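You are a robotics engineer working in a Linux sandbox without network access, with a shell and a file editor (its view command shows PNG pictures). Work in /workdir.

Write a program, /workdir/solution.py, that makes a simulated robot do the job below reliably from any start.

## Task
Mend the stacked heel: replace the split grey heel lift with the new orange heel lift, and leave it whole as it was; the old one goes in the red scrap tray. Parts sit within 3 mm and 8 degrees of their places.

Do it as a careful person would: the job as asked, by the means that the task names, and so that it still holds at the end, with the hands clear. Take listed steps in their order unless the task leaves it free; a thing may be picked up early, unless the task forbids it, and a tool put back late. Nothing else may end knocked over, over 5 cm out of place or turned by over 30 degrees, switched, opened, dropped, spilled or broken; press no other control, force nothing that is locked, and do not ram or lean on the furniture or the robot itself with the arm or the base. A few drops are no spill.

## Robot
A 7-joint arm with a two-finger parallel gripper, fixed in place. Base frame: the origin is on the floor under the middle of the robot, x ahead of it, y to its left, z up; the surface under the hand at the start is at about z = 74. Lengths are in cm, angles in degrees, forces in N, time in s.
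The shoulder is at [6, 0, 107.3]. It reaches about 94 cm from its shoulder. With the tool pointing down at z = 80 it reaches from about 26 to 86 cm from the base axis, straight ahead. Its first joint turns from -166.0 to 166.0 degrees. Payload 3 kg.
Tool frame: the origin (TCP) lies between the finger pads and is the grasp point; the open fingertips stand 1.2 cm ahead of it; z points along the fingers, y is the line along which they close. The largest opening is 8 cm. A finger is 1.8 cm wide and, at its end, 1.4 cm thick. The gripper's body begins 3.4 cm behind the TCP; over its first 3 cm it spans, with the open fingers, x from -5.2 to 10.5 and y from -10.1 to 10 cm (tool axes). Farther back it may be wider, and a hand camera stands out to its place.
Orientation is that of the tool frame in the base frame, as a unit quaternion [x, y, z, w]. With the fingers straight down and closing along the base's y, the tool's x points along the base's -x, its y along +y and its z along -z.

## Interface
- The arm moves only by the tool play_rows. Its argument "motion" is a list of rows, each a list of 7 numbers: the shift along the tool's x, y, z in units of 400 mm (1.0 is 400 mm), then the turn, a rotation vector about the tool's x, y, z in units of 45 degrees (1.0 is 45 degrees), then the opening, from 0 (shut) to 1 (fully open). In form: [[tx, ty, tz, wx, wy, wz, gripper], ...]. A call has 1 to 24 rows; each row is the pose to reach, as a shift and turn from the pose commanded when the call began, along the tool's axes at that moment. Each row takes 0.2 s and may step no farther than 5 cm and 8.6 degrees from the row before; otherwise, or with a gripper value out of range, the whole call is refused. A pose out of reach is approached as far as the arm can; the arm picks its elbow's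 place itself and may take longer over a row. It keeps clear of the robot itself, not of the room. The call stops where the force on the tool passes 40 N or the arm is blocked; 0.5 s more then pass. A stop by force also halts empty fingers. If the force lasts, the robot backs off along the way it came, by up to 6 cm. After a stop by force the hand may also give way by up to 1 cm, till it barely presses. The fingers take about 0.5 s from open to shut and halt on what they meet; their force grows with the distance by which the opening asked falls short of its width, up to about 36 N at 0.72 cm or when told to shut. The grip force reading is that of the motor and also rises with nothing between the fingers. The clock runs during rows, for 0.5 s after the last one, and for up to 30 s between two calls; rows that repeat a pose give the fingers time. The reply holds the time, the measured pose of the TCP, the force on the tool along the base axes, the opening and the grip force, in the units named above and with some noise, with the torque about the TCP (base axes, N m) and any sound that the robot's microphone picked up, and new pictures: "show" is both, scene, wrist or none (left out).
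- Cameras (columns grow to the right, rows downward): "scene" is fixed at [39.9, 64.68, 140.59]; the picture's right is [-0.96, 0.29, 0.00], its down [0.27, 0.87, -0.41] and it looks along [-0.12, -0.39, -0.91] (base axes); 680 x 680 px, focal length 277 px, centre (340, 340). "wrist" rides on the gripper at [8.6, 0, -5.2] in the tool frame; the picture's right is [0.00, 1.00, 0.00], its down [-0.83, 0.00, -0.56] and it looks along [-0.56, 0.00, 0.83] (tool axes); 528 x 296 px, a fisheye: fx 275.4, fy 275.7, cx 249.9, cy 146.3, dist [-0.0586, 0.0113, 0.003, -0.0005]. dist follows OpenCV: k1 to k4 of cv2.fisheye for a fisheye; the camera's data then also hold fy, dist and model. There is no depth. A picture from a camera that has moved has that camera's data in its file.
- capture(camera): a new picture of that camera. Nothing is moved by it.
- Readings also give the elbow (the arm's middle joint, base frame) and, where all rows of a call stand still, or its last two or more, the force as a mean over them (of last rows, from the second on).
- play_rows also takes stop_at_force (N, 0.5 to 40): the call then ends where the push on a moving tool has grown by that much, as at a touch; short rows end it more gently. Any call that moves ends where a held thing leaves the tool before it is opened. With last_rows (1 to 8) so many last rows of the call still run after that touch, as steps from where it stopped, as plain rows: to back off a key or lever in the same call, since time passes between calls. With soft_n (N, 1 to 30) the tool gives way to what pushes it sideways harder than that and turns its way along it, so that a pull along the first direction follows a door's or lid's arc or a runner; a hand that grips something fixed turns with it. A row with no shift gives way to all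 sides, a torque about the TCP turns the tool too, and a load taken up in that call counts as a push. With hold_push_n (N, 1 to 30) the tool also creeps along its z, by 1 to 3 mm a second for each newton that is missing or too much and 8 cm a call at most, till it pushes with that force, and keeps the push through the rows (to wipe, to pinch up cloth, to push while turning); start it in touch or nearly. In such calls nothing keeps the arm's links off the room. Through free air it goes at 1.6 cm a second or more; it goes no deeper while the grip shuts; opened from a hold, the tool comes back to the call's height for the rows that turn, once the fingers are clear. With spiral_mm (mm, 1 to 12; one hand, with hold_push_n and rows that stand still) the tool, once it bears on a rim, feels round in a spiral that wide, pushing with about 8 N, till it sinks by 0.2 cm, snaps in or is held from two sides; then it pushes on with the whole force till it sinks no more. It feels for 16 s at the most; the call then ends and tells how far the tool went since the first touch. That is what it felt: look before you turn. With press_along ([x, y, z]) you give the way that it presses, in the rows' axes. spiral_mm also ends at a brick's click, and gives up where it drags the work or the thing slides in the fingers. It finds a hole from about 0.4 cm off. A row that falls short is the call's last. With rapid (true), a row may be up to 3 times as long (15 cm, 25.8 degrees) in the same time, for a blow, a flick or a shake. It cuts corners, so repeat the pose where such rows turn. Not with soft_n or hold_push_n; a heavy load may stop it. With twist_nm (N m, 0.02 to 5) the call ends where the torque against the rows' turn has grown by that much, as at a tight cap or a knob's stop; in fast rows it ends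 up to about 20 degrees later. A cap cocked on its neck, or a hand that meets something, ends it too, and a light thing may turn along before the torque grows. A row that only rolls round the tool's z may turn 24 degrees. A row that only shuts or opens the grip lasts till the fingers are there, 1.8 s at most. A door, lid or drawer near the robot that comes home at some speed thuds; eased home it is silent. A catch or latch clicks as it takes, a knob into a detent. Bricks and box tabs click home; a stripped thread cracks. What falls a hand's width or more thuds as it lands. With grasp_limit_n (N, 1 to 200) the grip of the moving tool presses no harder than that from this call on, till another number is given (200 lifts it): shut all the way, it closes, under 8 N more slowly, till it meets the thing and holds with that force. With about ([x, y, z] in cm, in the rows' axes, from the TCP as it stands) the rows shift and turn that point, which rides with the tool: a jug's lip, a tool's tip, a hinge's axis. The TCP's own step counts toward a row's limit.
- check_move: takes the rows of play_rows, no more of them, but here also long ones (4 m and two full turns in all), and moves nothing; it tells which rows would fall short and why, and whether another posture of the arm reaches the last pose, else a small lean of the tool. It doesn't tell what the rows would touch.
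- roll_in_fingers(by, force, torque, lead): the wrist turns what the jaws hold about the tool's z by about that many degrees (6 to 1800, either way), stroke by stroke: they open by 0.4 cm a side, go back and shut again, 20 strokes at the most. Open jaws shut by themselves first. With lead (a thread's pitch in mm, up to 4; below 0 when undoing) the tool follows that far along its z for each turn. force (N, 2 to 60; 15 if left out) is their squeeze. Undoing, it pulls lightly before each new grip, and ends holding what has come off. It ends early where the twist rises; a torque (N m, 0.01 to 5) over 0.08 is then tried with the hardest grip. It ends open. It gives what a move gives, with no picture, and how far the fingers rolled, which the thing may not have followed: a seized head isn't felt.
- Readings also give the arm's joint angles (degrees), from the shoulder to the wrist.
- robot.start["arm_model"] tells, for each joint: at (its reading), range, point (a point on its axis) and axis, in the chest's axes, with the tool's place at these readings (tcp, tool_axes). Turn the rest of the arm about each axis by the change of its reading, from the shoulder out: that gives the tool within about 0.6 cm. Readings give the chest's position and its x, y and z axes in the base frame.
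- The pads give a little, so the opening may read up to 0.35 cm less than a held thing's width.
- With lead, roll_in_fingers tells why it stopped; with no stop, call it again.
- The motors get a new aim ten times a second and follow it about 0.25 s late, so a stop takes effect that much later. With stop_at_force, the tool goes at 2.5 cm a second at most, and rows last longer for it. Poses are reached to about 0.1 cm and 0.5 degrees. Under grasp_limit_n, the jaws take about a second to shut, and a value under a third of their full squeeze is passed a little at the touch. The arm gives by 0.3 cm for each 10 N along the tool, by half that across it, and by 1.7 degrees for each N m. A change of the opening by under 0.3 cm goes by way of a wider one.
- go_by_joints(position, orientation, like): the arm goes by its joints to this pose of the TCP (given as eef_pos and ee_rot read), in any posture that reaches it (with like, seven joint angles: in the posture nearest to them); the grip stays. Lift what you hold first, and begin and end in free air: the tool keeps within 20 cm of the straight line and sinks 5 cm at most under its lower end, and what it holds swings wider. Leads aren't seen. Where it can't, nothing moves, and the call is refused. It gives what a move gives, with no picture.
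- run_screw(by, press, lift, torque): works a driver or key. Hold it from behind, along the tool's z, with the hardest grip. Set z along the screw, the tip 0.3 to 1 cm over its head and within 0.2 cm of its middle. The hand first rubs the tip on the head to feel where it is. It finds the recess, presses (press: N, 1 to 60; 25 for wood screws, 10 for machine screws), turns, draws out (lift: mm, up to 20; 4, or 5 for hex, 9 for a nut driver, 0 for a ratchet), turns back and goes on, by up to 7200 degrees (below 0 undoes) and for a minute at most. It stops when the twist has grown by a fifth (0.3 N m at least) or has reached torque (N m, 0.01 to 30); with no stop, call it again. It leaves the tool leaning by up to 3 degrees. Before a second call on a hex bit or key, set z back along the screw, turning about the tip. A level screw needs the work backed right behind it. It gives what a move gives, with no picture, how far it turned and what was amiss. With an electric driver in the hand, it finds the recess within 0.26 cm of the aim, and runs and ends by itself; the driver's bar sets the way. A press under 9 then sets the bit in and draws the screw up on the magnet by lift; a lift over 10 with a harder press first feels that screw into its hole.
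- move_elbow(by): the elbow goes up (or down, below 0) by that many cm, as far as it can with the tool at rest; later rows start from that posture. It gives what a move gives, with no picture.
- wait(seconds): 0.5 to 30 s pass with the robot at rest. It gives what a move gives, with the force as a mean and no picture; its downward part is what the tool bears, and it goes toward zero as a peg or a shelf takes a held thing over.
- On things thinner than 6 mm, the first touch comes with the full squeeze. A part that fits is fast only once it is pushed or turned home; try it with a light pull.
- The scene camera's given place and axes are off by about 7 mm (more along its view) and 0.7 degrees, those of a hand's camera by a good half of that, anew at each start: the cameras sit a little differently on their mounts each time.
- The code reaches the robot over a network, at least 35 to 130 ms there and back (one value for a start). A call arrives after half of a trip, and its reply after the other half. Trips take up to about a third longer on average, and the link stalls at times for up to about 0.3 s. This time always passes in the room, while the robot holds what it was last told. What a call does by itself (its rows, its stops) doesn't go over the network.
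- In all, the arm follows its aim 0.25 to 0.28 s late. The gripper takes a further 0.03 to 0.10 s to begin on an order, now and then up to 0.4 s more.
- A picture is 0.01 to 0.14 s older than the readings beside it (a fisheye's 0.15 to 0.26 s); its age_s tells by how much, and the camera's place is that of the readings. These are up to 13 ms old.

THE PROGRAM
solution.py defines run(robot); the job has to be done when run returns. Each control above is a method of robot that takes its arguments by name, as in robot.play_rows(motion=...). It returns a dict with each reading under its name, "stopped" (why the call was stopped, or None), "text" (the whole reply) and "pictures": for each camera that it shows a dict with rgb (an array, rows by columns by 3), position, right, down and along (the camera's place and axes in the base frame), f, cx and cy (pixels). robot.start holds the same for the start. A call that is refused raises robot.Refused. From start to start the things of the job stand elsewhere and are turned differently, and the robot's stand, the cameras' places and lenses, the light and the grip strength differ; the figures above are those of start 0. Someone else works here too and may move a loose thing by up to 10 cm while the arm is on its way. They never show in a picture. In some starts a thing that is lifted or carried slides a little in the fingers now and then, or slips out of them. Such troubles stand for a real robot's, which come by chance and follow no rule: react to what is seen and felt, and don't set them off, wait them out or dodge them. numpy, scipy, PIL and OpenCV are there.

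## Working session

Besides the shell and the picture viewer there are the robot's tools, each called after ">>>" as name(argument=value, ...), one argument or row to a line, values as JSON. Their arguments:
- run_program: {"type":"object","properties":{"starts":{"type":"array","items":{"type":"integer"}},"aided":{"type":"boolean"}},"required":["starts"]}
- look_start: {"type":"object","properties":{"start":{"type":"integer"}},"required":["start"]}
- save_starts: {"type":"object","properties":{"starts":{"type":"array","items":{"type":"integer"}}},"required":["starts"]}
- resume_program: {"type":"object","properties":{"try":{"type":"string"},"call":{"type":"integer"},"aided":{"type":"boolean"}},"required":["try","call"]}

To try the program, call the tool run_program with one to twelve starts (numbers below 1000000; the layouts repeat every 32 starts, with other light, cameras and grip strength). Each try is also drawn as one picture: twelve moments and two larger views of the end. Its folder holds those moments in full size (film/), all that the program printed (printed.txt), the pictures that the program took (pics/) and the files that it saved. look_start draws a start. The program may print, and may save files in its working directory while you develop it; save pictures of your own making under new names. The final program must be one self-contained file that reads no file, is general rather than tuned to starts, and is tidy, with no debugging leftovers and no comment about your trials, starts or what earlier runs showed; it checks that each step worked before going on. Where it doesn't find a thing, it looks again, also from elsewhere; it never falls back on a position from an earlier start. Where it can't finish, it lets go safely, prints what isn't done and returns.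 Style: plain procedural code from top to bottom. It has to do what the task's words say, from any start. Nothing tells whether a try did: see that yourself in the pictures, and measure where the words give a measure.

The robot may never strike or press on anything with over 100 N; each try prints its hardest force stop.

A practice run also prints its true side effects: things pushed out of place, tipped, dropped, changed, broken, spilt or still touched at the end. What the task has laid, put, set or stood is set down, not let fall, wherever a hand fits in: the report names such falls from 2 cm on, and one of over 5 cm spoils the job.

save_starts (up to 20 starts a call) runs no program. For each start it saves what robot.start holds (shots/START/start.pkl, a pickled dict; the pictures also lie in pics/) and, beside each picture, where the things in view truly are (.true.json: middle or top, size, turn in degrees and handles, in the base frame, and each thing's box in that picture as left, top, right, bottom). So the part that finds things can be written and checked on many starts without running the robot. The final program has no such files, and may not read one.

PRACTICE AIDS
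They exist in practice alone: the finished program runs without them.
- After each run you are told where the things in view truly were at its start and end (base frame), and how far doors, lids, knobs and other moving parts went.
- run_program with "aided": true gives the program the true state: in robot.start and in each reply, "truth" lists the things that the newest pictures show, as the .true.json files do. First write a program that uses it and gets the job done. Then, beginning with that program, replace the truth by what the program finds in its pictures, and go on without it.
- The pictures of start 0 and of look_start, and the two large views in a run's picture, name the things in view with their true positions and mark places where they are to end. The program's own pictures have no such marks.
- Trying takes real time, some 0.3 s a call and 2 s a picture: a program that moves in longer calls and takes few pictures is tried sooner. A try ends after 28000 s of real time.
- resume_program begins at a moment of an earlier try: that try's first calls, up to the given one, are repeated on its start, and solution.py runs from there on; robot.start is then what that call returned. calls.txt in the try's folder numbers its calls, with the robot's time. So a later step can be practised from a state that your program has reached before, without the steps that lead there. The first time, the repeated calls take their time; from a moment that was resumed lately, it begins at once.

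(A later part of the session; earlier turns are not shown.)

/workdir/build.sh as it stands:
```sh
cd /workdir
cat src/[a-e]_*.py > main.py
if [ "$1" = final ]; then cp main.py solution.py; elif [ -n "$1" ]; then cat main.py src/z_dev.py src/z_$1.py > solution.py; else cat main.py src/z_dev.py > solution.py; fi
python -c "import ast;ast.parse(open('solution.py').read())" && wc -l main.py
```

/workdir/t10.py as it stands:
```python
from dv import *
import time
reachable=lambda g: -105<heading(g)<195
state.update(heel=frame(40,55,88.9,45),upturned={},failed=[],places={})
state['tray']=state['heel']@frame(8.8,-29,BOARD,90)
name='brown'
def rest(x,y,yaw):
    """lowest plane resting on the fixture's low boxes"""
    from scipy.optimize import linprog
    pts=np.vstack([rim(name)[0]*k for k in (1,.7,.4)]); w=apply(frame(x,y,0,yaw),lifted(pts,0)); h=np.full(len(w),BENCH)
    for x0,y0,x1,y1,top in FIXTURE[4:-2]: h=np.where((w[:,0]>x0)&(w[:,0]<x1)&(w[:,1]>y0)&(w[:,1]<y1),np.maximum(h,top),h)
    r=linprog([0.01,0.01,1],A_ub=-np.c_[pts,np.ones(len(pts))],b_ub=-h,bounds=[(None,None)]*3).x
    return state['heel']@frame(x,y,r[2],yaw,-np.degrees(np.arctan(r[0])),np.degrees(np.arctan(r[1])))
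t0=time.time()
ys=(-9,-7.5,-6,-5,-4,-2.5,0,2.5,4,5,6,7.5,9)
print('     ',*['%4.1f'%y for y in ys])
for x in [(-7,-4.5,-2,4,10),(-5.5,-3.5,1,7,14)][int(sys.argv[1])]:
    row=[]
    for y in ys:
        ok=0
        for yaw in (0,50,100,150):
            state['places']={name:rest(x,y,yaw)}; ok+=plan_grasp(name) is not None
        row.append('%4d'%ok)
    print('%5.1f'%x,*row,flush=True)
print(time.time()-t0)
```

```bash
cd /workdir && cat src/c_fit.py src/d_move.py
```

```text
def spot_tray(view):
    """Pose of the tray's foot, x along its short side, or None: a red rim with nothing red round it."""
    cell = 0.3
    grid = plane_points(at_height(level(view['hand']), height(BOARD + TRAY_RIM)), 45, cell)
    tone = tones_on(view, grid, cell)
    red = (tone[..., 1] - tone[..., 2] > 0.35).astype(np.float32)
    halves = [np.add(TRAY_HALF, margin) for margin in (-1.5, 0.0, 1.5)]
    areas = np.prod(halves, 1)
    best = (None, 0.45)
    for yaw in range(0, 180, 3):
        sums = [area * patch_mean(red, half * [(-1, -1), (1, -1), (1, 1), (-1, 1)], yaw, cell) for half, area in zip(halves, areas)]
        score = (sums[1] - sums[0]) / (areas[1] - areas[0]) - (sums[2] - sums[1]) / (areas[2] - areas[1])
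        index = np.unravel_index(score.argmax(), score.shape)
        best = best_of(best, (frame(*grid[index][:2], height(BOARD), numbers(view['hand'])[3] + yaw), score[index]))
    return best[0]


# ---------------------------------------------------------------- fitting a part's outline

def rim(name):
    """Points round a part's rim and their outward normals."""
    part = PARTS[name]
    half, hub, front = part['half'], part['back'] + part['half'], part['front']
    angles = np.linspace(-np.pi / 2, np.pi / 2, 30)[1:-1]
    steps = np.linspace(0, 1, 12)[1:-1]
    arc = np.c_[-np.cos(angles), np.sin(angles)]
    points = [half * arc + [hub, 0], np.c_[front + 0 * steps, 0.96 * half * (2 * steps - 1)]]
    points += [np.c_[hub + (front - hub) * steps, side * half * (1 - 0.04 * steps)] for side in (-1, 1)]
    return np.vstack(points), np.vstack([arc, np.repeat([[1, 0], [0.03, -1], [0.03, 1]], len(steps), 0)])


def outline(name):
    """Points on a part's edges, their outward normals and their kind (0 top, 1 bottom, 2 hole)."""
    (points, normals), thick = rim(name), PARTS[name]['thick']
    edges = [(lifted(points, thick), normals, 0), (lifted(points, 0.0), normals, 1)]
    if name != 'rubber':
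        edges += [(lifted(hole + circle(HOLE_RADIUS, 8), thick), -circle(1, 8), 2) for hole in HOLES]
    points, normals, kinds = zip(*edges)
    return np.vstack(points), lifted(np.vstack(normals), 0.0), np.repeat(kinds, [len(p) for p in points])


def outline_pixels(view, name, poses):
    """The outline at each pose: pixels and normals as complex numbers, and which points show."""
    points, normals, kinds = outline(name)
    in_camera = inv(camera_pose(view)) @ poses
    pixels = to_pixels(view, apply(in_camera, points))
    along = (to_pixels(view, apply(in_camera, points + 0.01 * np.cross([0, 0, 1], normals))) - pixels) @ [1, 1j]
    to_eye = inv(in_camera)[..., None, :3, 3] - points
    side_wall = (to_eye * normals).sum(-1) / (to_eye ** 2).sum(-1) * view['f'] * PARTS[name]['thick']
    top_shows = (side_wall < 0.3) | ((side_wall > 4) & (name != 'rubber'))
    shows = np.choose(kinds, [top_shows, side_wall >= 0.3, True]) & pick_pixels(view['free'], pixels)
    return pixels @ [1, 1j], np.exp(1j * np.angle(1j * along)), shows


def nearest_edges(view, pixels, normals, reach, black):
    """Offset along each normal to the strongest edge within reach, and whether there is one."""
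    offsets = np.arange(-reach - 2, reach + 2.01, 0.25)
    line = pixels[:, None] + normals[:, None] * (offsets + 1j * np.array([-1, 0, 1])[:, None, None])
    profile = np.stack([map_coordinates(channel, [line.imag, line.real], float, order=1, mode='nearest').mean(0)
                        for channel in np.moveaxis(view['rgb'], 2, 0)], -1)
    slope = 4 * gaussian_filter1d(profile, 3, axis=1, order=1)
    slope = slope.mean(2) * 0.7 if black else norm(slope, axis=2)
    peak = (slope * (abs(offsets) <= reach)).argmax(1)
    before, here, after = (slope[np.arange(len(peak)), peak + k] for k in (-1, 0, 1))
    fine = np.clip(0.5 * (before - after) / (before - 2 * here + after - 1e-9), -1, 1)
    return offsets[peak] + 0.25 * fine, (here >= before) & (here >= after) & (here > 2)


def match_outline(view, name, pose, reach):
    """The picture's edges near the outline, and the share of the outline that lies right on one."""
    pixels, normals, shows = outline_pixels(view, name, pose)
    offsets, found = nearest_edges(view, pixels, normals, reach, name == 'rubber')
    used = shows & found
    share = (used & (abs(offsets) < 1.0)).sum() / max(shows.sum(), 30)
    return dict(edge=(pixels + offsets * normals)[used], normal=normals[used], used=used, share=share)


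def misfits(matches, name, pose):
    """Distances in pixels from the outline at this pose to the edges matched in each view."""
    points = apply(pose, outline(name)[0])
    return np.concatenate([((project(view, points[match['used']]) @ [1, 1j] - match['edge']) / match['normal']).real
                           for view, match in matches])


def adjust(errors, guess, spread, outlier):
    """A robust least-squares step on errors in pixels; spread is the prior's, round zero."""
    first = errors(guess)
    slopes = np.stack([(errors(guess + step) - first) * 1e3 for step in np.diag(spread * 1e-3)], 1)
    change = np.zeros(len(guess))
    for _ in range(10):
        weights = 1 / (1 + ((first + slopes @ change) / outlier) ** 2)
        change = -np.linalg.solve(slopes.T @ (weights[:, None] * slopes) + np.eye(len(guess)),
                                  slopes.T @ (weights * first) + guess / np.maximum(spread, 1e-9))
    return guess + change * spread


def agreement(view, name, poses):
    """For each pose, how well the picture's edges run along the outline, with the part's colour inside."""
    if name not in view:
        down, right = np.gradient(gaussian_filter(belief(view['tone'], name), 2.0))
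        view[name] = right + 1j * down
    pixels, normals, shows = outline_pixels(view, name, poses)
    pixels = np.stack([pixels.real, pixels.imag], -1)
    agrees = -np.tanh((pick_pixels(view[name], pixels) / normals).real / 0.1)
    if name == 'rubber':
        agrees += np.tanh((pick_pixels(view['brightening'], pixels) / normals).real / 0.6)
    else:
        agrees += (pick_pixels(view['edges'], pixels) / normals ** 2).real
    return (agrees * shows).sum(1) / np.maximum(shows.sum(1), 30)


def fit_part(views, name, guess, spread, samples):
    """Best pose within spread (x, y, z, yaw, pitch, roll) of guess, and its share of matched edges."""
    spread = np.array(spread, float)
    random = np.random.default_rng(0)
    shifts = random.uniform(-1, 1, (samples, 6)) * spread
    for scale in (0.25, 0.15, 0.08, 0.04, 0.0):
        score = sum(agreement(view, name, guess @ frames(shifts)) for view in views)
        best = shifts[np.argsort(-score)[:20]]
        jitter = random.normal(0, scale, (400, 6)) * np.minimum(spread, [2, 2, 2, 30, 30, 30])
        shifts = np.vstack([best, np.clip(np.repeat(best, 20, 0) + jitter, -spread, spread)])
    fits = []
    for shift in (best[0], np.zeros(6)):
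        for reach in (4, 3, 3, 2, 2):
            matches = [(view, match_outline(view, name, guess @ frame(*shift), reach)) for view in views]
            shift = adjust(lambda x: misfits(matches, name, guess @ frame(*x)), shift, spread / 2, reach / 4)
        pose = guess @ frame(*shift)
        fits.append((pose, np.mean([match_outline(view, name, pose, 2)['share'] for view in views])))
    return best_of(*fits)


def top_tone(view, name, pose, points):
    pixels = project(view, apply(pose, lifted(points, PARTS[name]['thick'])))
    return np.median(pick_pixels(view['tone'], pixels), 0)


def see_part(views, name, guess, spread, samples=2000):
    """As fit_part, but with no share at all if the colour inside the outline is another thing's."""
    pose, share = fit_part(views, name, guess, spread, samples)
    tone = top_tone(views[-1], name, pose, circle(2.0))
    colour = max(TONES, key=lambda other: likeness(tone, TONES[other], (0.8, 0.1, 0.13)))
    return pose, share * (colour == name)


def shows_holes(view, name, pose):
    """Whether both holes show as dark spots, as only the underside of the rubber has them."""
    return all(top_tone(view, name, pose, hole + circle(0.1))[0] < top_tone(view, name, pose, hole + circle(0.65))[0] - 0.2
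               for hole in HOLES)


def stands_out(view, name, pose):
    """How far a part at this pose is of one colour and its surroundings of others; 0 if it hardly shows."""
    (points, normals), thick = rim(name), PARTS[name]['thick']
    inside, above, below = (project(view, apply(pose, lifted(ring, z))) for ring, z in
                            ((0.8 * points, thick), (points + 0.5 * normals, thick), (points + 0.5 * normals, 0.0)))
    eye = (inv(pose) @ camera_pose(view))[:3, 3]
    if eye[2] < 0.35 * norm(eye) or pick_pixels(view['free'], above).mean() < 0.7:
        return 0.0
    own = top_tone(view, name, pose, circle(2.0))
    inside, above, below = (likeness(pick_pixels(view['tone'], pixels), own, (0.22, 0.05, 0.07))
                            for pixels in (inside, above, below))
    return np.mean(inside - np.minimum(above, below))


def spot_part(view, name):
    """Pose and score of the likeliest sighting of a part, on the bench or on the shoe."""
    cell, best = 0.4, (None, 0.0)
    for foot, near, far, half in ((BOARD, -35, 22, 42), (SOLE + 1, -3, 20, 3.5)):
        plane = state['heel'] @ frame(z=foot + PARTS[name]['thick'])
        grid = plane_points(plane, 45, cell)
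        x, y, _ = np.moveaxis(apply(inv(plane), grid), -1, 0)
        within = (near < x) & (x < far) & (abs(y) < half) & (norm(grid - camera_pose(view)[:3, 3], axis=2) < 55)
        score = spot_score(belief(tones_on(view, grid, cell), name), cell) * within
        for _ in range(3):
            index = np.unravel_index(score.argmax(), score.shape)
            if score[index] < 0.25 or best[1] > 0.6:
                break
            pose, share = see_part([view], name, frame(*grid[index][:2], height(foot)), (1.5, 1.5, 1.2, 180, 0, 0), 6000)
            if 0 < share < 0.8:
                pose, share = best_of((pose, share + 0.05), see_part([view], name, pose, (1.0, 1.0, 1.2, 12, 25, 25), 6000))
            best = best_of(best, (pose, share * stands_out(view, name, pose)))
            score[norm(grid - grid[index], axis=2) < 3] = 0
    return best


# ---------------------------------------------------------------- moving

def note(reply):
    """Keep a reply's readings; raises Slipped if the held part is gone."""
    tool = np.eye(4)
    tool[:3, :3] = Rotation.from_quat(reply['ee_rot']).as_matrix()
    tool[:3, 3] = reply['eef_pos']
    state.update(hand=tool @ TOOL_TO_HAND, width=reply['width'], reply=reply)
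    for line in reply['text'].splitlines():
        if line.startswith('heard') and ('snap' in line or 'pop' in line):
            state['latched'] = line.rfind('snap') > line.rfind('pop')
    if state['held'] and (reply['width'] < 3.5 or 'left the tool' in (reply['stopped'] or '')):
        state['held'] = None
        raise Slipped
    return reply


def bearing(pose):
    x, y = pose[:2, 3] - SHOULDER
    return np.degrees(np.arctan2(y, x))


def heading(pose):
    """The hand's yaw from the arm's direction, unwrapped as the wrist can turn."""
    return (numbers(pose)[3] - bearing(pose) + 135) % 360 - 135


def row_to(goal):
    """Shift and turn from the hand's pose to goal as a row, turning the way round that the wrist can."""
    hand = state['hand']
    step = TOOL_TO_HAND @ inv(hand) @ goal @ TOOL_TO_HAND
    turn = Rotation.from_matrix(step[:3, :3]).as_rotvec(degrees=True)
    swivel = heading(goal) + bearing(goal) - heading(hand) - bearing(hand)
    if abs(swivel) > 120 and swivel * turn[2] > 0:
        turn *= 1 - 360 / norm(turn)
    return np.r_[step[:3, 3] / 40, turn / 45]


def play(rows, **options):
    motion = [[*map(float, row), state['opening']] for row in rows]
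    return note(state['robot'].play_rows(motion=motion, **options))


def move(goal, step=None, **options):
    """Go straight to goal, step cm a row; True if nothing stopped the hand."""
    step = step or (1.5 if state['held'] else 3.5)
    for _ in range(8):
        row = row_to(goal)
        count = int(max(norm(row[:3]) * 40 / step, norm(row[3:]) * 45 / 7.5)) + 1
        if play([row * (k + 1) / count for k in range(min(count, 24))], **options)['stopped']:
            return False
        if count <= 24:
            return True
    return False


def settle(goal):
    """Close in on a goal that is near; True on arrival."""
    for _ in range(4):
        if norm(goal[:3, 3] - state['hand'][:3, 3]) < 0.08 and angle_between(goal, state['hand']) < 0.8:
            break
        if not move(goal, stop_at_force=10):
            break
    return norm(goal[:3, 3] - state['hand'][:3, 3]) < 0.25


def lower(z, force=4, step=0.15, **options):
    """Go straight down to z or to a touch; True at a touch."""
    return not move(at_height(state['hand'], z), step, stop_at_force=force, **options)


def go_up(by, step=None):
    move(frame(z=by) @ state['hand'], step)


def travel(goal):
    """Go to goal over the top of everything on the bench; True on arrival."""
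    z = height(CARRY if state['held'] else CRUISE)
    if apart(goal, state['hand']) > 2.5 or angle_between(goal, state['hand']) > 15:
        if state['hand'][2, 3] < z - 0.3:
            go_up(z - state['hand'][2, 3])
        if goal[2, 3] < z - 0.3 and not move(at_height(goal, z)):
            return False
    if goal[2, 3] < state['hand'][2, 3] - 1 and clearance(goal, state['width']) < 1.5:
        return move(goal, 0.5, stop_at_force=6)
    return move(goal)


def reachable(goal):
    motion = [[*map(float, row_to(goal)), state['opening']]]
    return -105 < heading(goal) < 195 and 'fall short' not in state['robot'].check_move(motion=motion)['text']


def set_fingers(width, force=GRIP_FORCE):
    state['opening'] = float(np.clip(width / 8, 0, 1))
    play(np.zeros((2, 6)), grasp_limit_n=force)


def look():
    """A wrist picture from where the hand stands, once it is at rest."""
    picture = play(np.zeros((1, 6)), show='wrist')['pictures']['wrist']
    return make_view(picture, state['hand'], state['width'])


def clearance(hands, width, but=None):
    """Least gap between the hand and what stands on the bench, apart from the part called but.

    The fingertips may come down right on to what is under them.
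    """
    points = [lattice((-2.1, 2.1), np.linspace(-10.2, 10.2, 15), (3.5, 10)),
              lattice((3.7, 5.3), (-1.8, 0, 1.8), (3.5, 8)),
              lattice((-7.2, -8.2, -9.2, -10.3), (-1.7, -0.6, 0.6, 1.7), [4.1]), lattice([-11.2], (-1.7, 1.7), [6.3]),
              lattice((-3.2, 3.2), (-6, -9), [11]), lifted(circle(4.7, 12), 11), lifted(circle(5.5, 12), 19)]
    for side in (-1, 1):
        points += [lattice((-0.9, 0, 0.9), side * (width / 2 + np.array([0, 0.75, 1.5])), [0.45 - FINGERTIP]),
                   lattice((-0.9, 0.9), [side * (width / 2 + 2.7)], [2.2])]
    points = apply(hands, np.vstack(points))
    things = [(state['heel'], FIXTURE)]
    things += [(level(pose), [(-2.9, -2.6, 2.9, 2.6, PARTS[name]['thick'])])
               for name, pose in state['places'].items() if name != but]
    if state['tray'] is not None:
        x, y = TRAY_HALF
        walls = ((-x, -y, 0.3 - x, y), (x - 0.3, -y, x, y), (-x, -y, x, 0.3 - y), (-x, y - 0.3, x, y))
        things.append((state['tray'], [(*wall, TRAY_RIM) for wall in walls]))
    return np.min([gap_to(apply(inv(pose), points), boxes) for pose, boxes in things], 0)


def gap_to(points, boxes):
    x, y, z = np.moveaxis(points, -1, 0)
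    return np.min([np.max([x0 - x, x - x1, y0 - y, y - y1, z - top], 0).min(-1) for x0, y0, x1, y1, top in boxes], 0)
```

```bash
cd /workdir && cat src/e_job.py
```

```text
# ---------------------------------------------------------------- finding the heel

def find_heel():
    """Find the shoe in the pictures, looking from other places until the wrist camera confirms it."""
    robot = state['robot']
    views = [make_view(robot.start['pictures']['scene']),
             make_view(robot.start['pictures']['wrist'], state['hand'], state['width'])]
    high = max(state['hand'][2, 3], BENCH_Z + 34)
    first = bearing(state['hand'])
    for turn in (0, 25, -25, 50, -50, None):
        heel, score = spot_shoe(views)
        if score > 0.5:
            state['heel'] = heel
            move(at_height(heel @ frame(-12), max(height(16), high - 8)))
            closer, score = spot_shoe([look()])
            if score > 0.35 and apart(closer, heel) < 5:
                state['heel'] = closer
                return
        if turn is not None:
            move(frame(*SHOULDER, high, first + turn) @ frame(45))
            views = [make_view(robot.capture(camera='scene')['pictures']['scene']), look()]
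    raise Stuck('the shoe was not found')


def measure_heel():
    """Fit the heel's pose and the wrist camera's mount to pictures of the rubber from all round."""
    heel, spread, matches = state['heel'], (2.5, 2.5, 1.0, 15, 0, 0), []
    for stand in ((-4, 0, 15, 0), (3, 0, 10, 0), (0, 6, 7, 0), (0, 0, 5, 50), (0, 0, 5, 0), (0, 0, 5, -50), (0, -6, 7, 0)):
        move(heel @ frame(*stand))
        view = look()
        pose, share = see_part([view], 'rubber', heel, spread, 4000)
        if share > 0.55:
            if not matches:
                heel, spread = at_height(pose, height(0)), (1.6, 1.6, 1.0, 6, 1, 1)
            matches.append((view, match_outline(view, 'rubber', pose, 2)))
    if len(matches) < 5:
        raise Stuck('the rubber top piece was not seen well enough')
    mount, shift = state['mount'], np.zeros(10)

    def errors(x):
        state.update(mount=mount @ frame(*x[:6]), heel=heel @ frame(*x[6:]))
        return misfits(matches, 'rubber', state['heel'])

    for reach in (None, None, 3, 2, 2):
        if reach:
            matches = [(view, match_outline(view, 'rubber', state['heel'], reach)) for view, _ in matches]
        shift = adjust(errors, shift, np.array([0.5, 0.5, 0.5, 0.6, 0.6, 0.6, 2, 2, 1, 5]), 0.7 if reach else 3)
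        errors(shift)
    if np.median([match['share'] for _, match in matches]) < 0.7:
        raise Stuck('the pictures of the heel do not agree')
    error = feel_top(4, 1.5)
    if error is None:
        raise Stuck('the top of the heel was not felt')
    state['mount'] = frame(z=error) @ state['mount']
    state['heel'] = frame(z=error) @ state['heel']


def feel_top(force, doubt):
    """Press on the rubber with shut fingers; how much higher than expected it is, or None."""
    top = PARTS['rubber']['thick'] + FINGERTIP
    travel(state['heel'] @ frame(z=CRUISE))
    set_fingers(0)
    settle(state['heel'] @ frame(z=top + doubt))
    touched = lower(height(top - doubt), force)
    error = state['hand'][2, 3] - height(top)
    go_up(CRUISE - top)
    set_fingers(8)
    return error if touched else None


# ---------------------------------------------------------------- finding loose things

def overviews():
    """Pictures of the bench from one place after another, beginning near the hand."""
    heel, hand = state['heel'], state['hand']
    here = frame(*hand[:3, 3], numbers(heel)[3]) @ frame(-6)
    stands = [heel @ frame(x, y) for x, y in ((0, -20), (-15, -15), (-15, 15), (0, 20), (-4, 0), (-28, 0),
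                                              (-28, -28), (-28, 28), (9, -11), (9, 11), (-10, -38), (-10, 38))]
    for stand in [here] + sorted(stands, key=lambda stand: apart(stand, here)):
        stand = at_height(stand, height(9))
        if reachable(stand) and travel(stand):
            yield look()


def find_tray():
    for view in overviews():
        state['tray'] = spot_tray(view)
        if state['tray'] is not None:
            return
    raise Stuck('the scrap tray was not found')


def keep_sighting(view, name, pose):
    state['places'][name] = pose
    state['upturned'][name] = name == 'rubber' and shows_holes(view, name, pose)


def measure_part(name, guess):
    """Fit a part that may lie anyhow to two pictures from above it; True if it is there."""
    x, y = (inv(state['heel']) @ guess)[:2, 3]
    views = []
    for aside in (10, 2):
        travel(state['heel'] @ frame(x - 2, y + np.copysign(aside, y), CRUISE + 1))
        views.append(look())
    guess = best_of((guess, 0.3), spot_part(views[-1], name))[0]
    pose, share = see_part(views, name, level(guess), (2.0, 2.0, 2.5, 180, 50, 50), 20000)
    if share < 0.62 or stands_out(views[-1], name, pose) < 0.2:
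        return False
    keep_sighting(views[-1], name, level(pose) if angle_between(pose, level(pose)) < 4 else pose)
    return True


def search(name):
    """Look over the bench for a part; the second time round, faint sightings are followed up too."""
    for least in (0.4, 0.15):
        for view in overviews():
            guess, score = spot_part(view, name)
            if score > least and measure_part(name, guess):
                return
    raise Stuck(f'the {name} part was not found')


def sight(name):
    """Find a part's pose and its upper side, in the end from just over the place to grasp it."""
    for known in (name in state['places'], False):
        if not known:
            state['places'].pop(name, None)
            search(name)
        guess, plan = state['places'][name], plan_grasp(name)
        if plan is not None and travel(frame(z=4.5) @ guess @ plan[0]):
            view = look()
            pose, share = see_part([view], name, guess, (1.0, 1.0, 0.6, 12, 0, 0))
            if share > (0.6 if is_seated(name) else 0.72):
                return keep_sighting(view, name, pose)
        if not known:
            return


def seat(name):
    return state['heel'] @ frame(z=PARTS[name]['seat'])


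def is_seated(name):
    pose = state['places'][name]
    return (apart(pose, seat(name)) < 0.3 and abs(pose[2, 3] - seat(name)[2, 3]) < 0.3
            and angle_between(pose, seat(name)) < 5 and not state['upturned'].get(name))


def is_aside(name):
    """Whether a part lies on the bench or the board, out of the way of the tray and other parts."""
    pose = state['places'][name]
    others = [other for key, other in state['places'].items() if key != name]
    return pose[2, 3] < height(SOLE - 5) and apart(pose, state['tray']) > 10 and all(apart(pose, other) > 7 for other in others)


def is_scrapped(name):
    pose = state['places'][name]
    if apart(pose, state['tray']) > 15 or pose[2, 3] > height(SOLE - 5):
        return False
    go_up(height(CRUISE) - state['hand'][2, 3])
    state['tray'] = spot_tray(look())
    if state['tray'] is None:
        find_tray()
    x, y, z = (inv(state['tray']) @ pose)[:3, 3]
    return abs(x) < TRAY_HALF[0] - 2 and abs(y) < TRAY_HALF[1] - 2 and z < TRAY_FLOOR + 0.7


# ---------------------------------------------------------------- picking

def make_grasp(turn, ahead, lean, aside=0.0):
    """The grasp that has the fingertips' lowest corner just over the part's lower face."""
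    z = FINGERTIP * np.cos(np.radians(lean)) + 0.9 * abs(np.sin(np.radians(lean))) + 0.08
    return frame(yaw=turn) @ frame(ahead, aside, z, 0, lean)


def pinch(name, turn, ahead):
    """Width and middle of a part between the pads, and how far they are from meeting it squarely."""
    points, normals = (values @ frame(yaw=turn)[:2, :2] for values in rim(name))
    under = np.flatnonzero(abs(points[:, 0] - ahead) < 0.8)
    left, right = under[points[under, 1].argmax()], under[points[under, 1].argmin()]
    skew = [0.0 if abs(points[k, 0] - ahead) < 0.5 else np.degrees(np.arcsin(abs(normals[k, 0]))) for k in (left, right)]
    shift = max(abs(points[left, 0] - points[right, 0]) - 1.0, 0)
    return points[left, 1] - points[right, 1], (points[left, 1] + points[right, 1]) / 2, max(skew) + 10 * shift


def plan_grasp(name):
    """The grasp to use, the part's width in it and whether it is the one wanted; or None.

    The wanted grasp is the one for threading or, of an upturned part, for turning it over.
    Any other only serves to lay the part where the wanted one is free.
    """
    pose, width = state['places'][name], 2 * PARTS[name]['half']
    wanted = make_grasp(180, -2.0, -20) if state['upturned'].get(name) else make_grasp(0, 0.7, 0)
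    if is_seated(name):
        return wanted, width, True
    options = [(-1.0, wanted, width)]
    for turn in range(-170, 190, 10):
        for ahead in (0.0, -0.9, -1.7):
            across, middle, skew = pinch(name, turn, ahead)
            if skew < 25:
                cost = skew / 20 + (across - width) - ahead / 4
                options += [(cost + abs(lean) / 50, make_grasp(turn, ahead + lean / 60, lean, middle), across)
                            for lean in (0, -12, -22, -30, 15, 30)]
    ranked = []
    for cost, grasp, across in options:
        gap = clearance(pose @ grasp, min(across + 1.2, 8), name)
        if gap > 0.1:
            failures = sum(angle_between(grasp, failed) < 25 for failed in state['failed'])
            ranked.append((cost + 4 * max(0.45 - gap, 0) + 0.7 * failures, grasp, across))
    for _, grasp, across in sorted(ranked, key=lambda option: option[0])[:60]:
        if reachable(pose @ grasp):
            return grasp, across, grasp is wanted
    return None


def pick(name, grasp, width):
    """Take a part from where it was just seen; True once it is in the fingers and lifted."""
    stacked = is_seated(name)
    pose = seat(name) if stacked else state['places'][name]
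    goal = pose @ grasp
    good = travel(frame(z=4.5) @ goal)
    if good:
        set_fingers(width + 1.3)
        good = travel(frame(z=1.4) @ goal) and settle(frame(z=1.4) @ goal)
    if good and stacked:
        good = not lower(goal[2, 3], step=0.3) and settle(goal)
    elif good:
        if lower(goal[2, 3]):
            go_up(0.08)
        good = state['hand'][2, 3] < goal[2, 3] + 0.4
    if good:
        set_fingers(0)
        good = -0.35 < state['width'] - width < 0.12 if stacked else 4.2 < state['width'] < width + 0.6
    if not good:
        state['failed'].append(grasp)
        set_fingers(max(width, state['width']) + 1.3)
        go_up(4, 1.0)
        return False
    del state['places'][name]
    state.update(held=name, hold=inv(state['hand']) @ pose, failed=[])
    if pose[2, 3] > height(SOLE - 1):
        go_up(max(height(PIN_TIPS + 0.5) - pose[2, 3], 1.0), 0.5)
    else:
        go_up(1.2, 0.5)
        leave_shoe()
    return True


def held_pose():
    return state['hand'] @ state['hold']


def leave_shoe():
    """Draw a held part out from under the shoe."""
    points = apply(inv(state['heel']) @ held_pose(), outline(state['held'])[0])
    gap = gap_to(points, SHOE)
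    if gap < 1.0:
        x, y = points[:, :2].mean(0)
        away = state['heel'][:3, :3] @ [x - np.clip(x, 0, 18), y, 0]
        move(frame(*away / norm(away) * (1.5 - gap)) @ state['hand'], 0.4, stop_at_force=10)


# ---------------------------------------------------------------- placing

def look_in_hand(spread=(1.0, 0.3, 0.15, 3, 7, 2)):
    """Measure how the held part sits in the fingers; the view, and whether it was seen there."""
    view = look()
    pose, share = see_part([view], state['held'], held_pose(), spread, 3000)
    if share > 0.55:
        state['hold'] = inv(state['hand']) @ pose
    return view, share > 0.55


def let_go(gap=1.0):
    state['places'][state['held']] = level(held_pose())
    state['held'] = None
    set_fingers(state['width'] + gap)
    go_up(3.5, 1.0)


def set_down(goal, gap=1.0):
    """Lower the held part to a touch at goal and let go; False if it meets something higher up."""
    hand = goal @ inv(state['hold'])
    if not travel(frame(z=3.5) @ hand):
        return False
    lower(hand[2, 3] + 0.7, step=0.4) or lower(hand[2, 3] - 1.2)
    if held_pose()[2, 3] > goal[2, 3] + 0.7:
        go_up(3)
        return False
    let_go(gap)
    return True


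def clutter(view, spot):
    """Share of the bench round a spot that does not look bare."""
    tone = tones_on(view, plane_points(spot, 20, 0.5), 0.5)[30:51, 30:51].reshape(-1, 3)
    seen = tone[tone[:, 0] != UNSEEN]
    return (abs(seen) > (0.4, 0.1, 0.15)).any(1).mean() if len(seen) > 200 else 1.0


def free_spots():
    """Spots on the bench in front of the shoe with no known part on them."""
    spots = [state['heel'] @ frame(x, y, BENCH) for x in (-14, -21) for y in (-10, 10, 0, 20, -20, 30, -30)]
    return [spot for spot in spots if all(apart(spot, pose) > 8.5 for pose in state['places'].values())]


def park():
    """Lay the held part on a bare spot of the bench, turned so that it is easy to take again."""
    name = state['held']
    upturned = state['upturned'].get(name)
    for spot in free_spots():
        for yaw in (-90, -135, 90, 180) if upturned else (0, -45, 45, -90, 90):
            goal = spot @ frame(yaw=yaw)
            hands = np.array([goal @ inv(state['hold']), goal @ (make_grasp(180, -2.0, -20) if upturned else make_grasp(0, 0.7, 0))])
            if clearance(hands, 7.5).min() > 0.2 and reachable(hands[0]) and reachable(hands[1]):
                travel(at_height(hands[0], height(CARRY)))
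                view, _ = look_in_hand((1.0, 1.0, 0.3, 15, 7, 7))
                if clutter(view, spot) < 0.08 and set_down(goal):
                    return
                break
    raise Stuck('no bare spot was found on the bench')


def turn_over():
    """Stand the held part on its round end and swing it over that end in a light grip."""
    name, lean = state['held'], 55
    pivot = frame(z=-0.85)
    for spot in free_spots():
        for yaw in (90, -90, 135, -45):
            end = spot @ frame(2.5, 0, 0, yaw)
            hands = np.array([end @ frame(x, 0, z, 0, pitch) @ inv(pivot) for x, z, pitch in ((-1, 4.3, lean), (4, 2.2, 30))])
            if clearance(hands, 7.5).min() < 0.5 or not all(map(reachable, hands)):
                continue
            travel(at_height(level(hands[0]), height(CARRY + 1.5)) @ frame(pitch=-20))
            if clutter(look(), spot) > 0.08:
                break
            if not travel(frame(z=2.0) @ hands[0]) or not lower(hands[0][2, 3] - 2.0):
                break
            start = level(state['hand'] @ pivot)
            angles = np.radians(np.linspace(lean + 20, 155, 21))
            length = (start[2, 3] - height(BENCH) - 0.4 * np.cos(angles[0])) / np.sin(angles[0])
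            xs, zs = -length * np.cos(angles), length * np.sin(angles) + 0.4 * abs(np.cos(angles))
            set_fingers(0, 6)
            state['held'] = None
            swing = zip(xs - xs[0], zs - zs[0] - 0.15, np.linspace(lean, 30, len(angles)))
            play([row_to(start @ frame(x, 0, z, 0, pitch) @ inv(pivot)) for x, z, pitch in swing], stop_at_force=15)
            set_fingers(7)
            go_up(4, 1.0)
            state['places'][name] = at_height(start, height(BENCH)) @ frame(2.8 - xs[0])
            state['upturned'][name] = False
            return
    raise Stuck(f'there is no room to turn the {name} part over')


def scrap():
    """Lay the held part in the middle of the tray, the fingers opening along its long side."""
    for _ in range(8):
        if state['tray'] is None:
            find_tray()
        turn = numbers(state['hold'])[3]
        hands = [state['tray'] @ frame(0, 0, TRAY_FLOOR, yaw + turn) @ inv(state['hold']) for yaw in (0, 180)]
        hands.sort(key=lambda hand: abs(heading(hand) - heading(state['hand'])))
        hand = next((hand for hand in hands if clearance(hand, state['width']) > 0.1 and reachable(hand)), None)
        if hand is None:
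            raise Stuck('the scrap tray stands out of reach')
        if apart(hand, state['hand']) < 1.5 and angle_between(hand, state['hand']) < 12 and set_down(hand @ state['hold'], 0.6):
            return
        travel(at_height(hand, height(CARRY)))
        state['tray'] = spot_tray(look_in_hand()[0])
    raise Stuck('the grey lift could not be laid in the tray')


def thread():
    """Slide the held part down the pins to its seat and let go; park it if it will not go."""
    name = state['held']
    above = state['heel'] @ frame(z=PIN_TIPS + 0.5)
    for nudge in ((0, 0), (0, 0), (0.2, 0), (-0.2, 0), (0, 0.2), (0, -0.2)):
        travel(frame(z=0.7) @ above @ inv(state['hold']))
        if not look_in_hand()[1] and not look_in_hand((1.5, 1.0, 0.5, 15, 15, 7))[1]:
            break
        settle(above @ frame(*nudge) @ inv(state['hold']))
        goal_z = state['hand'][2, 3] + seat(name)[2, 3] - held_pose()[2, 3]
        for force in (6, 10):
            lower(goal_z - 0.7, force, 0.25, soft_n=2)
            short = state['hand'][2, 3] - goal_z
            if short < (0.4 if name != 'rubber' else 0.22 if state['latched'] or force == 10 else 0):
                return let_go()
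            if held_pose()[2, 3] > height(PIN_TIPS - 0.2):
                break
        go_up(above[2, 3] - held_pose()[2, 3], 0.5)
    park()


# ---------------------------------------------------------------- the job

def bring(name, place, is_there):
    """Pick a part and place it, over again until it is seen where it belongs."""
    state['failed'] = []
    for _ in range(10):
        try:
            sight(name)
            if is_there(name):
                return
            plan = plan_grasp(name)
            if plan is None:
                raise Stuck(f'the {name} part lies where the hand cannot take it')
            grasp, width, wanted = plan
            if not pick(name, grasp, width):
                continue
            if not wanted:
                park()
            elif state['upturned'][name]:
                turn_over()
            else:
                place()
        except Slipped:
            set_fingers(8)
    raise Stuck(f'the {name} part could not be placed')


def stand_clear():
    """Set down whatever is held, open the fingers and lift the hand away."""
    try:
        if state['held']:
            try:
                park()
            except Stuck:
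                lower(height(BENCH), step=0.4)
                let_go()
    except Slipped:
        set_fingers(8)
    if 'heel' in state:
        go_up(max(height(14) - state['hand'][2, 3], 0))


def run(robot):
    state.clear()
    state.update(robot=robot, held=None, opening=1.0, latched=True, tray=None, places={}, upturned={})
    note(robot.start)
    state['mount'] = inv(state['hand']) @ given_pose(robot.start['pictures']['wrist'])
    to_do = ['take off the rubber, cream and brown parts', 'scrap the grey lift',
             'stack the orange, brown, cream and rubber parts', 'press the rubber home']
    try:
        find_heel()
        measure_heel()
        find_tray()
        search('orange')
        for name in ('rubber', 'cream', 'brown'):
            state['places'][name] = seat(name)
            bring(name, park, is_aside)
        to_do.pop(0)
        state['places']['grey'] = seat('grey')
        bring('grey', scrap, is_scrapped)
        to_do.pop(0)
        for name in ('orange', 'brown', 'cream', 'rubber'):
            bring(name, thread, is_seated)
            del state['places'][name]
        to_do.pop(0)
        error = feel_top(12, 0.8)
        if error is None or abs(error) > 0.2 or not state['latched']:
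            raise Stuck('the rubber top piece is not home')
        print('The heel is mended and the split lift is in the scrap tray.')
    except (Stuck, robot.Refused) as reason:
        print(f'Stopped: {reason}. Not done: {"; ".join(to_do)}.')
    stand_clear()
```

```bash
cd /workdir && cat dv.py | head -30; cat src/z_dev.py src/z_drop.py s2.py; sed -i 's/^reachable=lambda g: \(.*\)$/import dv; dv.reachable=lambda g: \1/' t10.py; (timeout 500 python t10.py 0 > /tmp/a0 2>&1 & timeout 500 python t10.py 1 > /tmp/a1 2>&1; wait); cat /tmp/a0 /tmp/a1
```

```text
import sys,pickle,glob,os
exec(open('/workdir/main.py').read())
np.set_printoptions(suppress=True,precision=2,linewidth=200)
def load(d,i,mount=None):
    r=pickle.load(open(f'{d}/v{i:03d}.pkl','rb')); state.update(mount=r['mount'] if mount is None else mount,heel=r['heel'])
    v=make_view(r['picture'],r['hand'],r['width']); v['rec']=r; return v
def fits(d):
    f=open(d+'/fits.pkl','rb'); o=[]
    while True:
        try: o.append(pickle.load(f))
        except EOFError: return o
def draw(v,name,pose,sc=2.2,size=(480,360),txt=''):
    px,n,sh=outline_pixels(v,name,pose); m=match_outline(v,name,pose,2); c=px.mean()
    im=(255*(v['rgb'][...,::-1]/255.)**.65).astype(np.uint8); im[~v['free']]=im[~v['free']]*[1,.8,.8]
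    im=cv2.warpAffine(im,np.array([[sc,0,size[0]/2-sc*c.real],[0,sc,size[1]/2-sc*c.imag]]),size,flags=cv2.INTER_CUBIC)
    off,found=nearest_edges(v,px,n,2,name=="rubber")
    for q,s,g in zip(px,sh,found&(abs(off)<1)):
        if s: q=(q-c)*sc; cv2.circle(im,(int(round(q.real+size[0]/2)),int(round(q.imag+size[1]/2))),1,(0,255,0) if g else (0,0,255),-1)
    cv2.putText(im,txt,(5,16),0,.5,(0,255,255),1); return im
def sheet(ims,cols=4,out='v/a.png'):
    ims=list(ims)
    while len(ims)%cols: ims.append(ims[0]*0)
    cv2.imwrite(out,np.vstack([np.hstack(ims[i:i+cols]) for i in range(0,len(ims),cols)]))
if __name__=='__main__':
    d=sys.argv[1]; F=fits(d); ims=[]
    for i in map(int,sys.argv[2:]):
        f=[f for f in F if f['view']==i][-1]; v=load(d,i); ims.append(draw(v,f['name'],f['pose'],txt=f"v{i} {f['name']} {f['share']:.2f}"))
    sheet(ims,min(4,len(ims)))


# ================= development logging (not part of the final program)
import pickle as _pk, time as _tm, traceback as _tb
np.set_printoptions(suppress=True, precision=2, linewidth=200)
_f = open('log.txt', 'w', buffering=1)
_T, _D = {}, dict(depth=0, n=0, t=0, last={})
_N = dict(rubber='rubber top piece', cream='cream heel lift', brown='brown heel lift', grey='split grey heel lift', orange='new orange heel lift')
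def _log(*a): print('%6.1f' % _D['t'], '  ' * _D['depth'], *a, file=_f)
def _true(name):
    t = _T.get(_N[name])
    if t is None: return None
    p = PARTS[name]
    return frame(*t['centre'], t['yaw']) @ frame(-(p['front'] + p['back']) / 2, 0, -(.45 if name == 'rubber' else .33))
def _rel(p): return numbers(inv(state['heel']) @ p) if 'heel' in state else numbers(p)
def _fmt(x):
    if isinstance(x, np.ndarray) and x.shape == (4, 4): return str(_rel(x))
    if isinstance(x, dict): return 'v%s' % x.get('id')
    if isinstance(x, (tuple, list)): return '(' + ' '.join(_fmt(y) for y in x) + ')'
    if isinstance(x, (float, np.floating)): return '%.2f' % x
    return getattr(x, '__name__', str(x))
def _wrap(n, enter=True):
    f = globals()[n]
    def g(*a, **k):
        if enter: _log(n, *map(_fmt, a))
        _D['depth'] += 1
        try: r = f(*a, **k)
        finally: _D['depth'] -= 1
        if not enter: _log(n, *map(_fmt, a), '->', _fmt(r))
        elif r is not None: _log(n, '->', _fmt(r))
        return r
    g.__name__ = n; globals()[n] = g
for _n in 'find_heel measure_heel feel_top search sight park scrap thread bring find_tray stand_clear set_down turn_over'.split(): _wrap(_n)
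for _n in 'spot_shoe spot_tray clutter is_scrapped'.split(): _wrap(_n, False)
_pick = pick
def pick(name, grasp, width):
    _log('pick', name, numbers(grasp), '%.2f gap %.2f' % (width, clearance(state['places'][name] @ grasp, width + 1.2, name)))
    r = _pick(name, grasp, width); _log('pick ->', r); return r
_sh = shows_holes
def shows_holes(view, name, pose):
    r = _sh(view, name, pose); _log('FLIP' if r else 'holes', np.array([top_tone(view, name, pose, h + circle(0.1))[0] - top_tone(view, name, pose, h + circle(0.65))[0] for h in HOLES]), _T.get(_N[name], {}).get('tilt')); return r
_fit = fit_part
def fit_part(views, name, guess, spread, samples):
    p, s = _fit(views, name, guess, spread, samples); t = _true(name); view = views[-1]
    tone = top_tone(view, name, p, circle(2.0)); col = max(TONES, key=lambda o: likeness(tone, TONES[o], (0.8, 0.1, 0.13)))
    _log('fit', _fmt(view) + '+' * (len(views) - 1), name, _fmt(p) if not state['held'] else 'H' + str(numbers(inv(view['hand']) @ p)), '%.2f' % s, col, tone, '' if t is None else 'err %s %s' % (numbers(inv(t) @ p)[:4], _T[_N[name]]['tilt']))
    _pk.dump(dict(view=view.get('id'), views=[v['id'] for v in views], name=name, guess=guess, spread=spread, samples=samples, pose=p, share=s, mount=state['mount'], heel=state['heel'], held=state['held'], true=t, tilt=_T.get(_N[name], {}).get('tilt')), open('fits.pkl', 'ab'))
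    return p, s
_mv = make_view
def make_view(picture, hand=None, width=None):
    v = _mv(picture, hand, width); v['id'] = _D['n']; _D['n'] += 1
    _pk.dump(dict(picture=picture, hand=hand, width=width, mount=state.get('mount'), heel=state.get('heel'), held=state.get('held'), hold=state.get('hold'), truth=state['reply'].get('truth'), all=dict(_T), tray=state.get('tray'), places=dict(state['places'])), open('v%03d.pkl' % v['id'], 'wb'))
    return v
_lower = lower
def lower(z, *a, **k):
    r = _lower(z, *a, **k); _log('lower touch' if r else 'lower free', 'left %.2f' % (state['hand'][2, 3] - z), _rel(state['hand']), state['reply']['contact_force']); return r
_sf = set_fingers
def set_fingers(w, *a):
    _sf(w, *a)
    if w == 0: _log('shut', state['width'], _rel(state['hand']), state['reply']['contact_force'])
_note = note
def note(r):
    _D['t'] = r['time_s']
    for t in r.get('truth', []):
        _T[t['name']] = t; c = np.array(t.get('centre', t.get('top'))); n = t['name']
        if n != _N.get(state['held']) and n in _D['last'] and norm(c - _D['last'][n]) > .35: _log('MOVED', n, _D['last'][n], c, t['yaw'], t.get('tilt'))
        _D['last'][n] = c
    h = [l for l in r['text'].splitlines() if 'heard' in l]
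    if h: _log(*h)
    if r['stopped'] and 'as much as was asked' not in r['stopped']: _log('STOP', r['stopped'][:110], r['eef_pos'], r['width'])
    return _note(r)
_run = run
def run(robot):
    t0 = _tm.time()
    try: _run(robot)
    except Exception: _log(_tb.format_exc()); raise
    finally: _log('END real %.0f s' % (_tm.time() - t0), 'heel', numbers(state['heel']) if 'heel' in state else None, 'mount', numbers(state['mount']))


# ---- practice only: let carried parts fall at random moments, to exercise the recovery
_H = dict(at=None, left=5, rng=None, was=None)
_play = play
def play(rows, **options):
    if _H['rng'] is None: _H['rng'] = np.random.default_rng(int(state['robot'].start['pictures']['scene']['rgb'].sum()) + 1)
    if state['held'] != _H['was']:
        _H['was'] = state['held']; _H['at'] = None
        if state['held'] and _H['left'] and _H['rng'].random() < .55: _H['at'] = _D['t'] + _H['rng'].uniform(.6, 8)
    if state['held'] and _H['at'] is not None:
        rows = list(rows); k = max(int((_H['at'] - _D['t']) / .2), 0)
        if k < len(rows):
            wide = min(state['width'] + .8, 8) / 8
            motion = [[*map(float, row), state['opening'] if i < k else wide] for i, row in enumerate((rows + rows[-1:])[:k + 3][:24])]
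            name = state['held']; state['held'] = _H['was'] = None; _H['left'] -= 1
            note(state['robot'].play_rows(motion=motion, **{k: v for k, v in options.items() if k == 'stop_at_force'}))
            _log('NOTE drop', name, _rel(state['hand']))
            raise Slipped
    return _play(rows, **options)
_sight = sight
def sight(name):
    _sight(name); t = _true(name)
    if t is not None: _log('SEEN', name, _rel(state['places'][name]), 'err', numbers(inv(t) @ level(state['places'][name]))[:4], 'tilt', _T[_N[name]]['tilt'])
import sys,re
for d in sys.argv[1:]:
    L=[re.sub(' +',' ',l.strip()) for l in open(d+'/log.txt')]
    print('==',d,L[-1][:28],'|',open(d+'/printed.txt').read().strip()[:110])
    after=False
    for l in L:
        if 'NOTE' in l or 'STOP' in l: after=True; print('  ',l[:130]); continue
        if any(k in l for k in ('pick -> False','Traceback','Error','FLIP','turn_over','set_down -> False')): print('      ',l[:150]); continue
        if after and ('SEEN' in l or re.search(r' pick \w',l) and '0.7 0. 1.28' not in l): print('      ',l[:150])
        if 'bring' in l or 'pick -> True' in l: after=False
        if 'MOVED' in l and not any(k in l for k in ('lift','piece')): print('      ',l[:150])
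      -9.0 -7.5 -6.0 -5.0 -4.0 -2.5  0.0  2.5  4.0  5.0  6.0  7.5  9.0
 -7.0    4    4    4    4    4    4    4    4    4    4    4    4    4
 -4.5    4    4    4    4    4    4    1    3    4    4    4    4    4
 -2.0    4    4    4    4    4    0    0    0    4    4    4    4    4
  4.0    4    4    4    3    2    0    0    0    2    4    4    4    4
 10.0    4    4    4    4    0    0    0    0    0    3    2    4    4
289.3671088218689
      -9.0 -7.5 -6.0 -5.0 -4.0 -2.5  0.0  2.5  4.0  5.0  6.0  7.5  9.0
 -5.5    4    4    4    4    4    4    4    4    4    4    4    4    4
 -3.5    4    4    4    4    4    3    0    3    4    4    4    4    4
  1.0    4    4    4    4    2    0    0    0    2    3    4    4    4
  7.0    4    4    4    4    2    0    0    0    1    2    3    4    4
 14.0    4    4    4    4    0    0    0    0    0    4    2    3    4
286.2727994918823
```

```bash
cd /workdir && sh build.sh drop && ls runs | tail -15
```

```text
1041 main.py
013_start26
013_start27
014_start10
014_start11
014_start12
014_start14
014_start17
014_start28
014_start29
014_start30
014_start31
014_start33
014_start8
014_start9
015_start11
```

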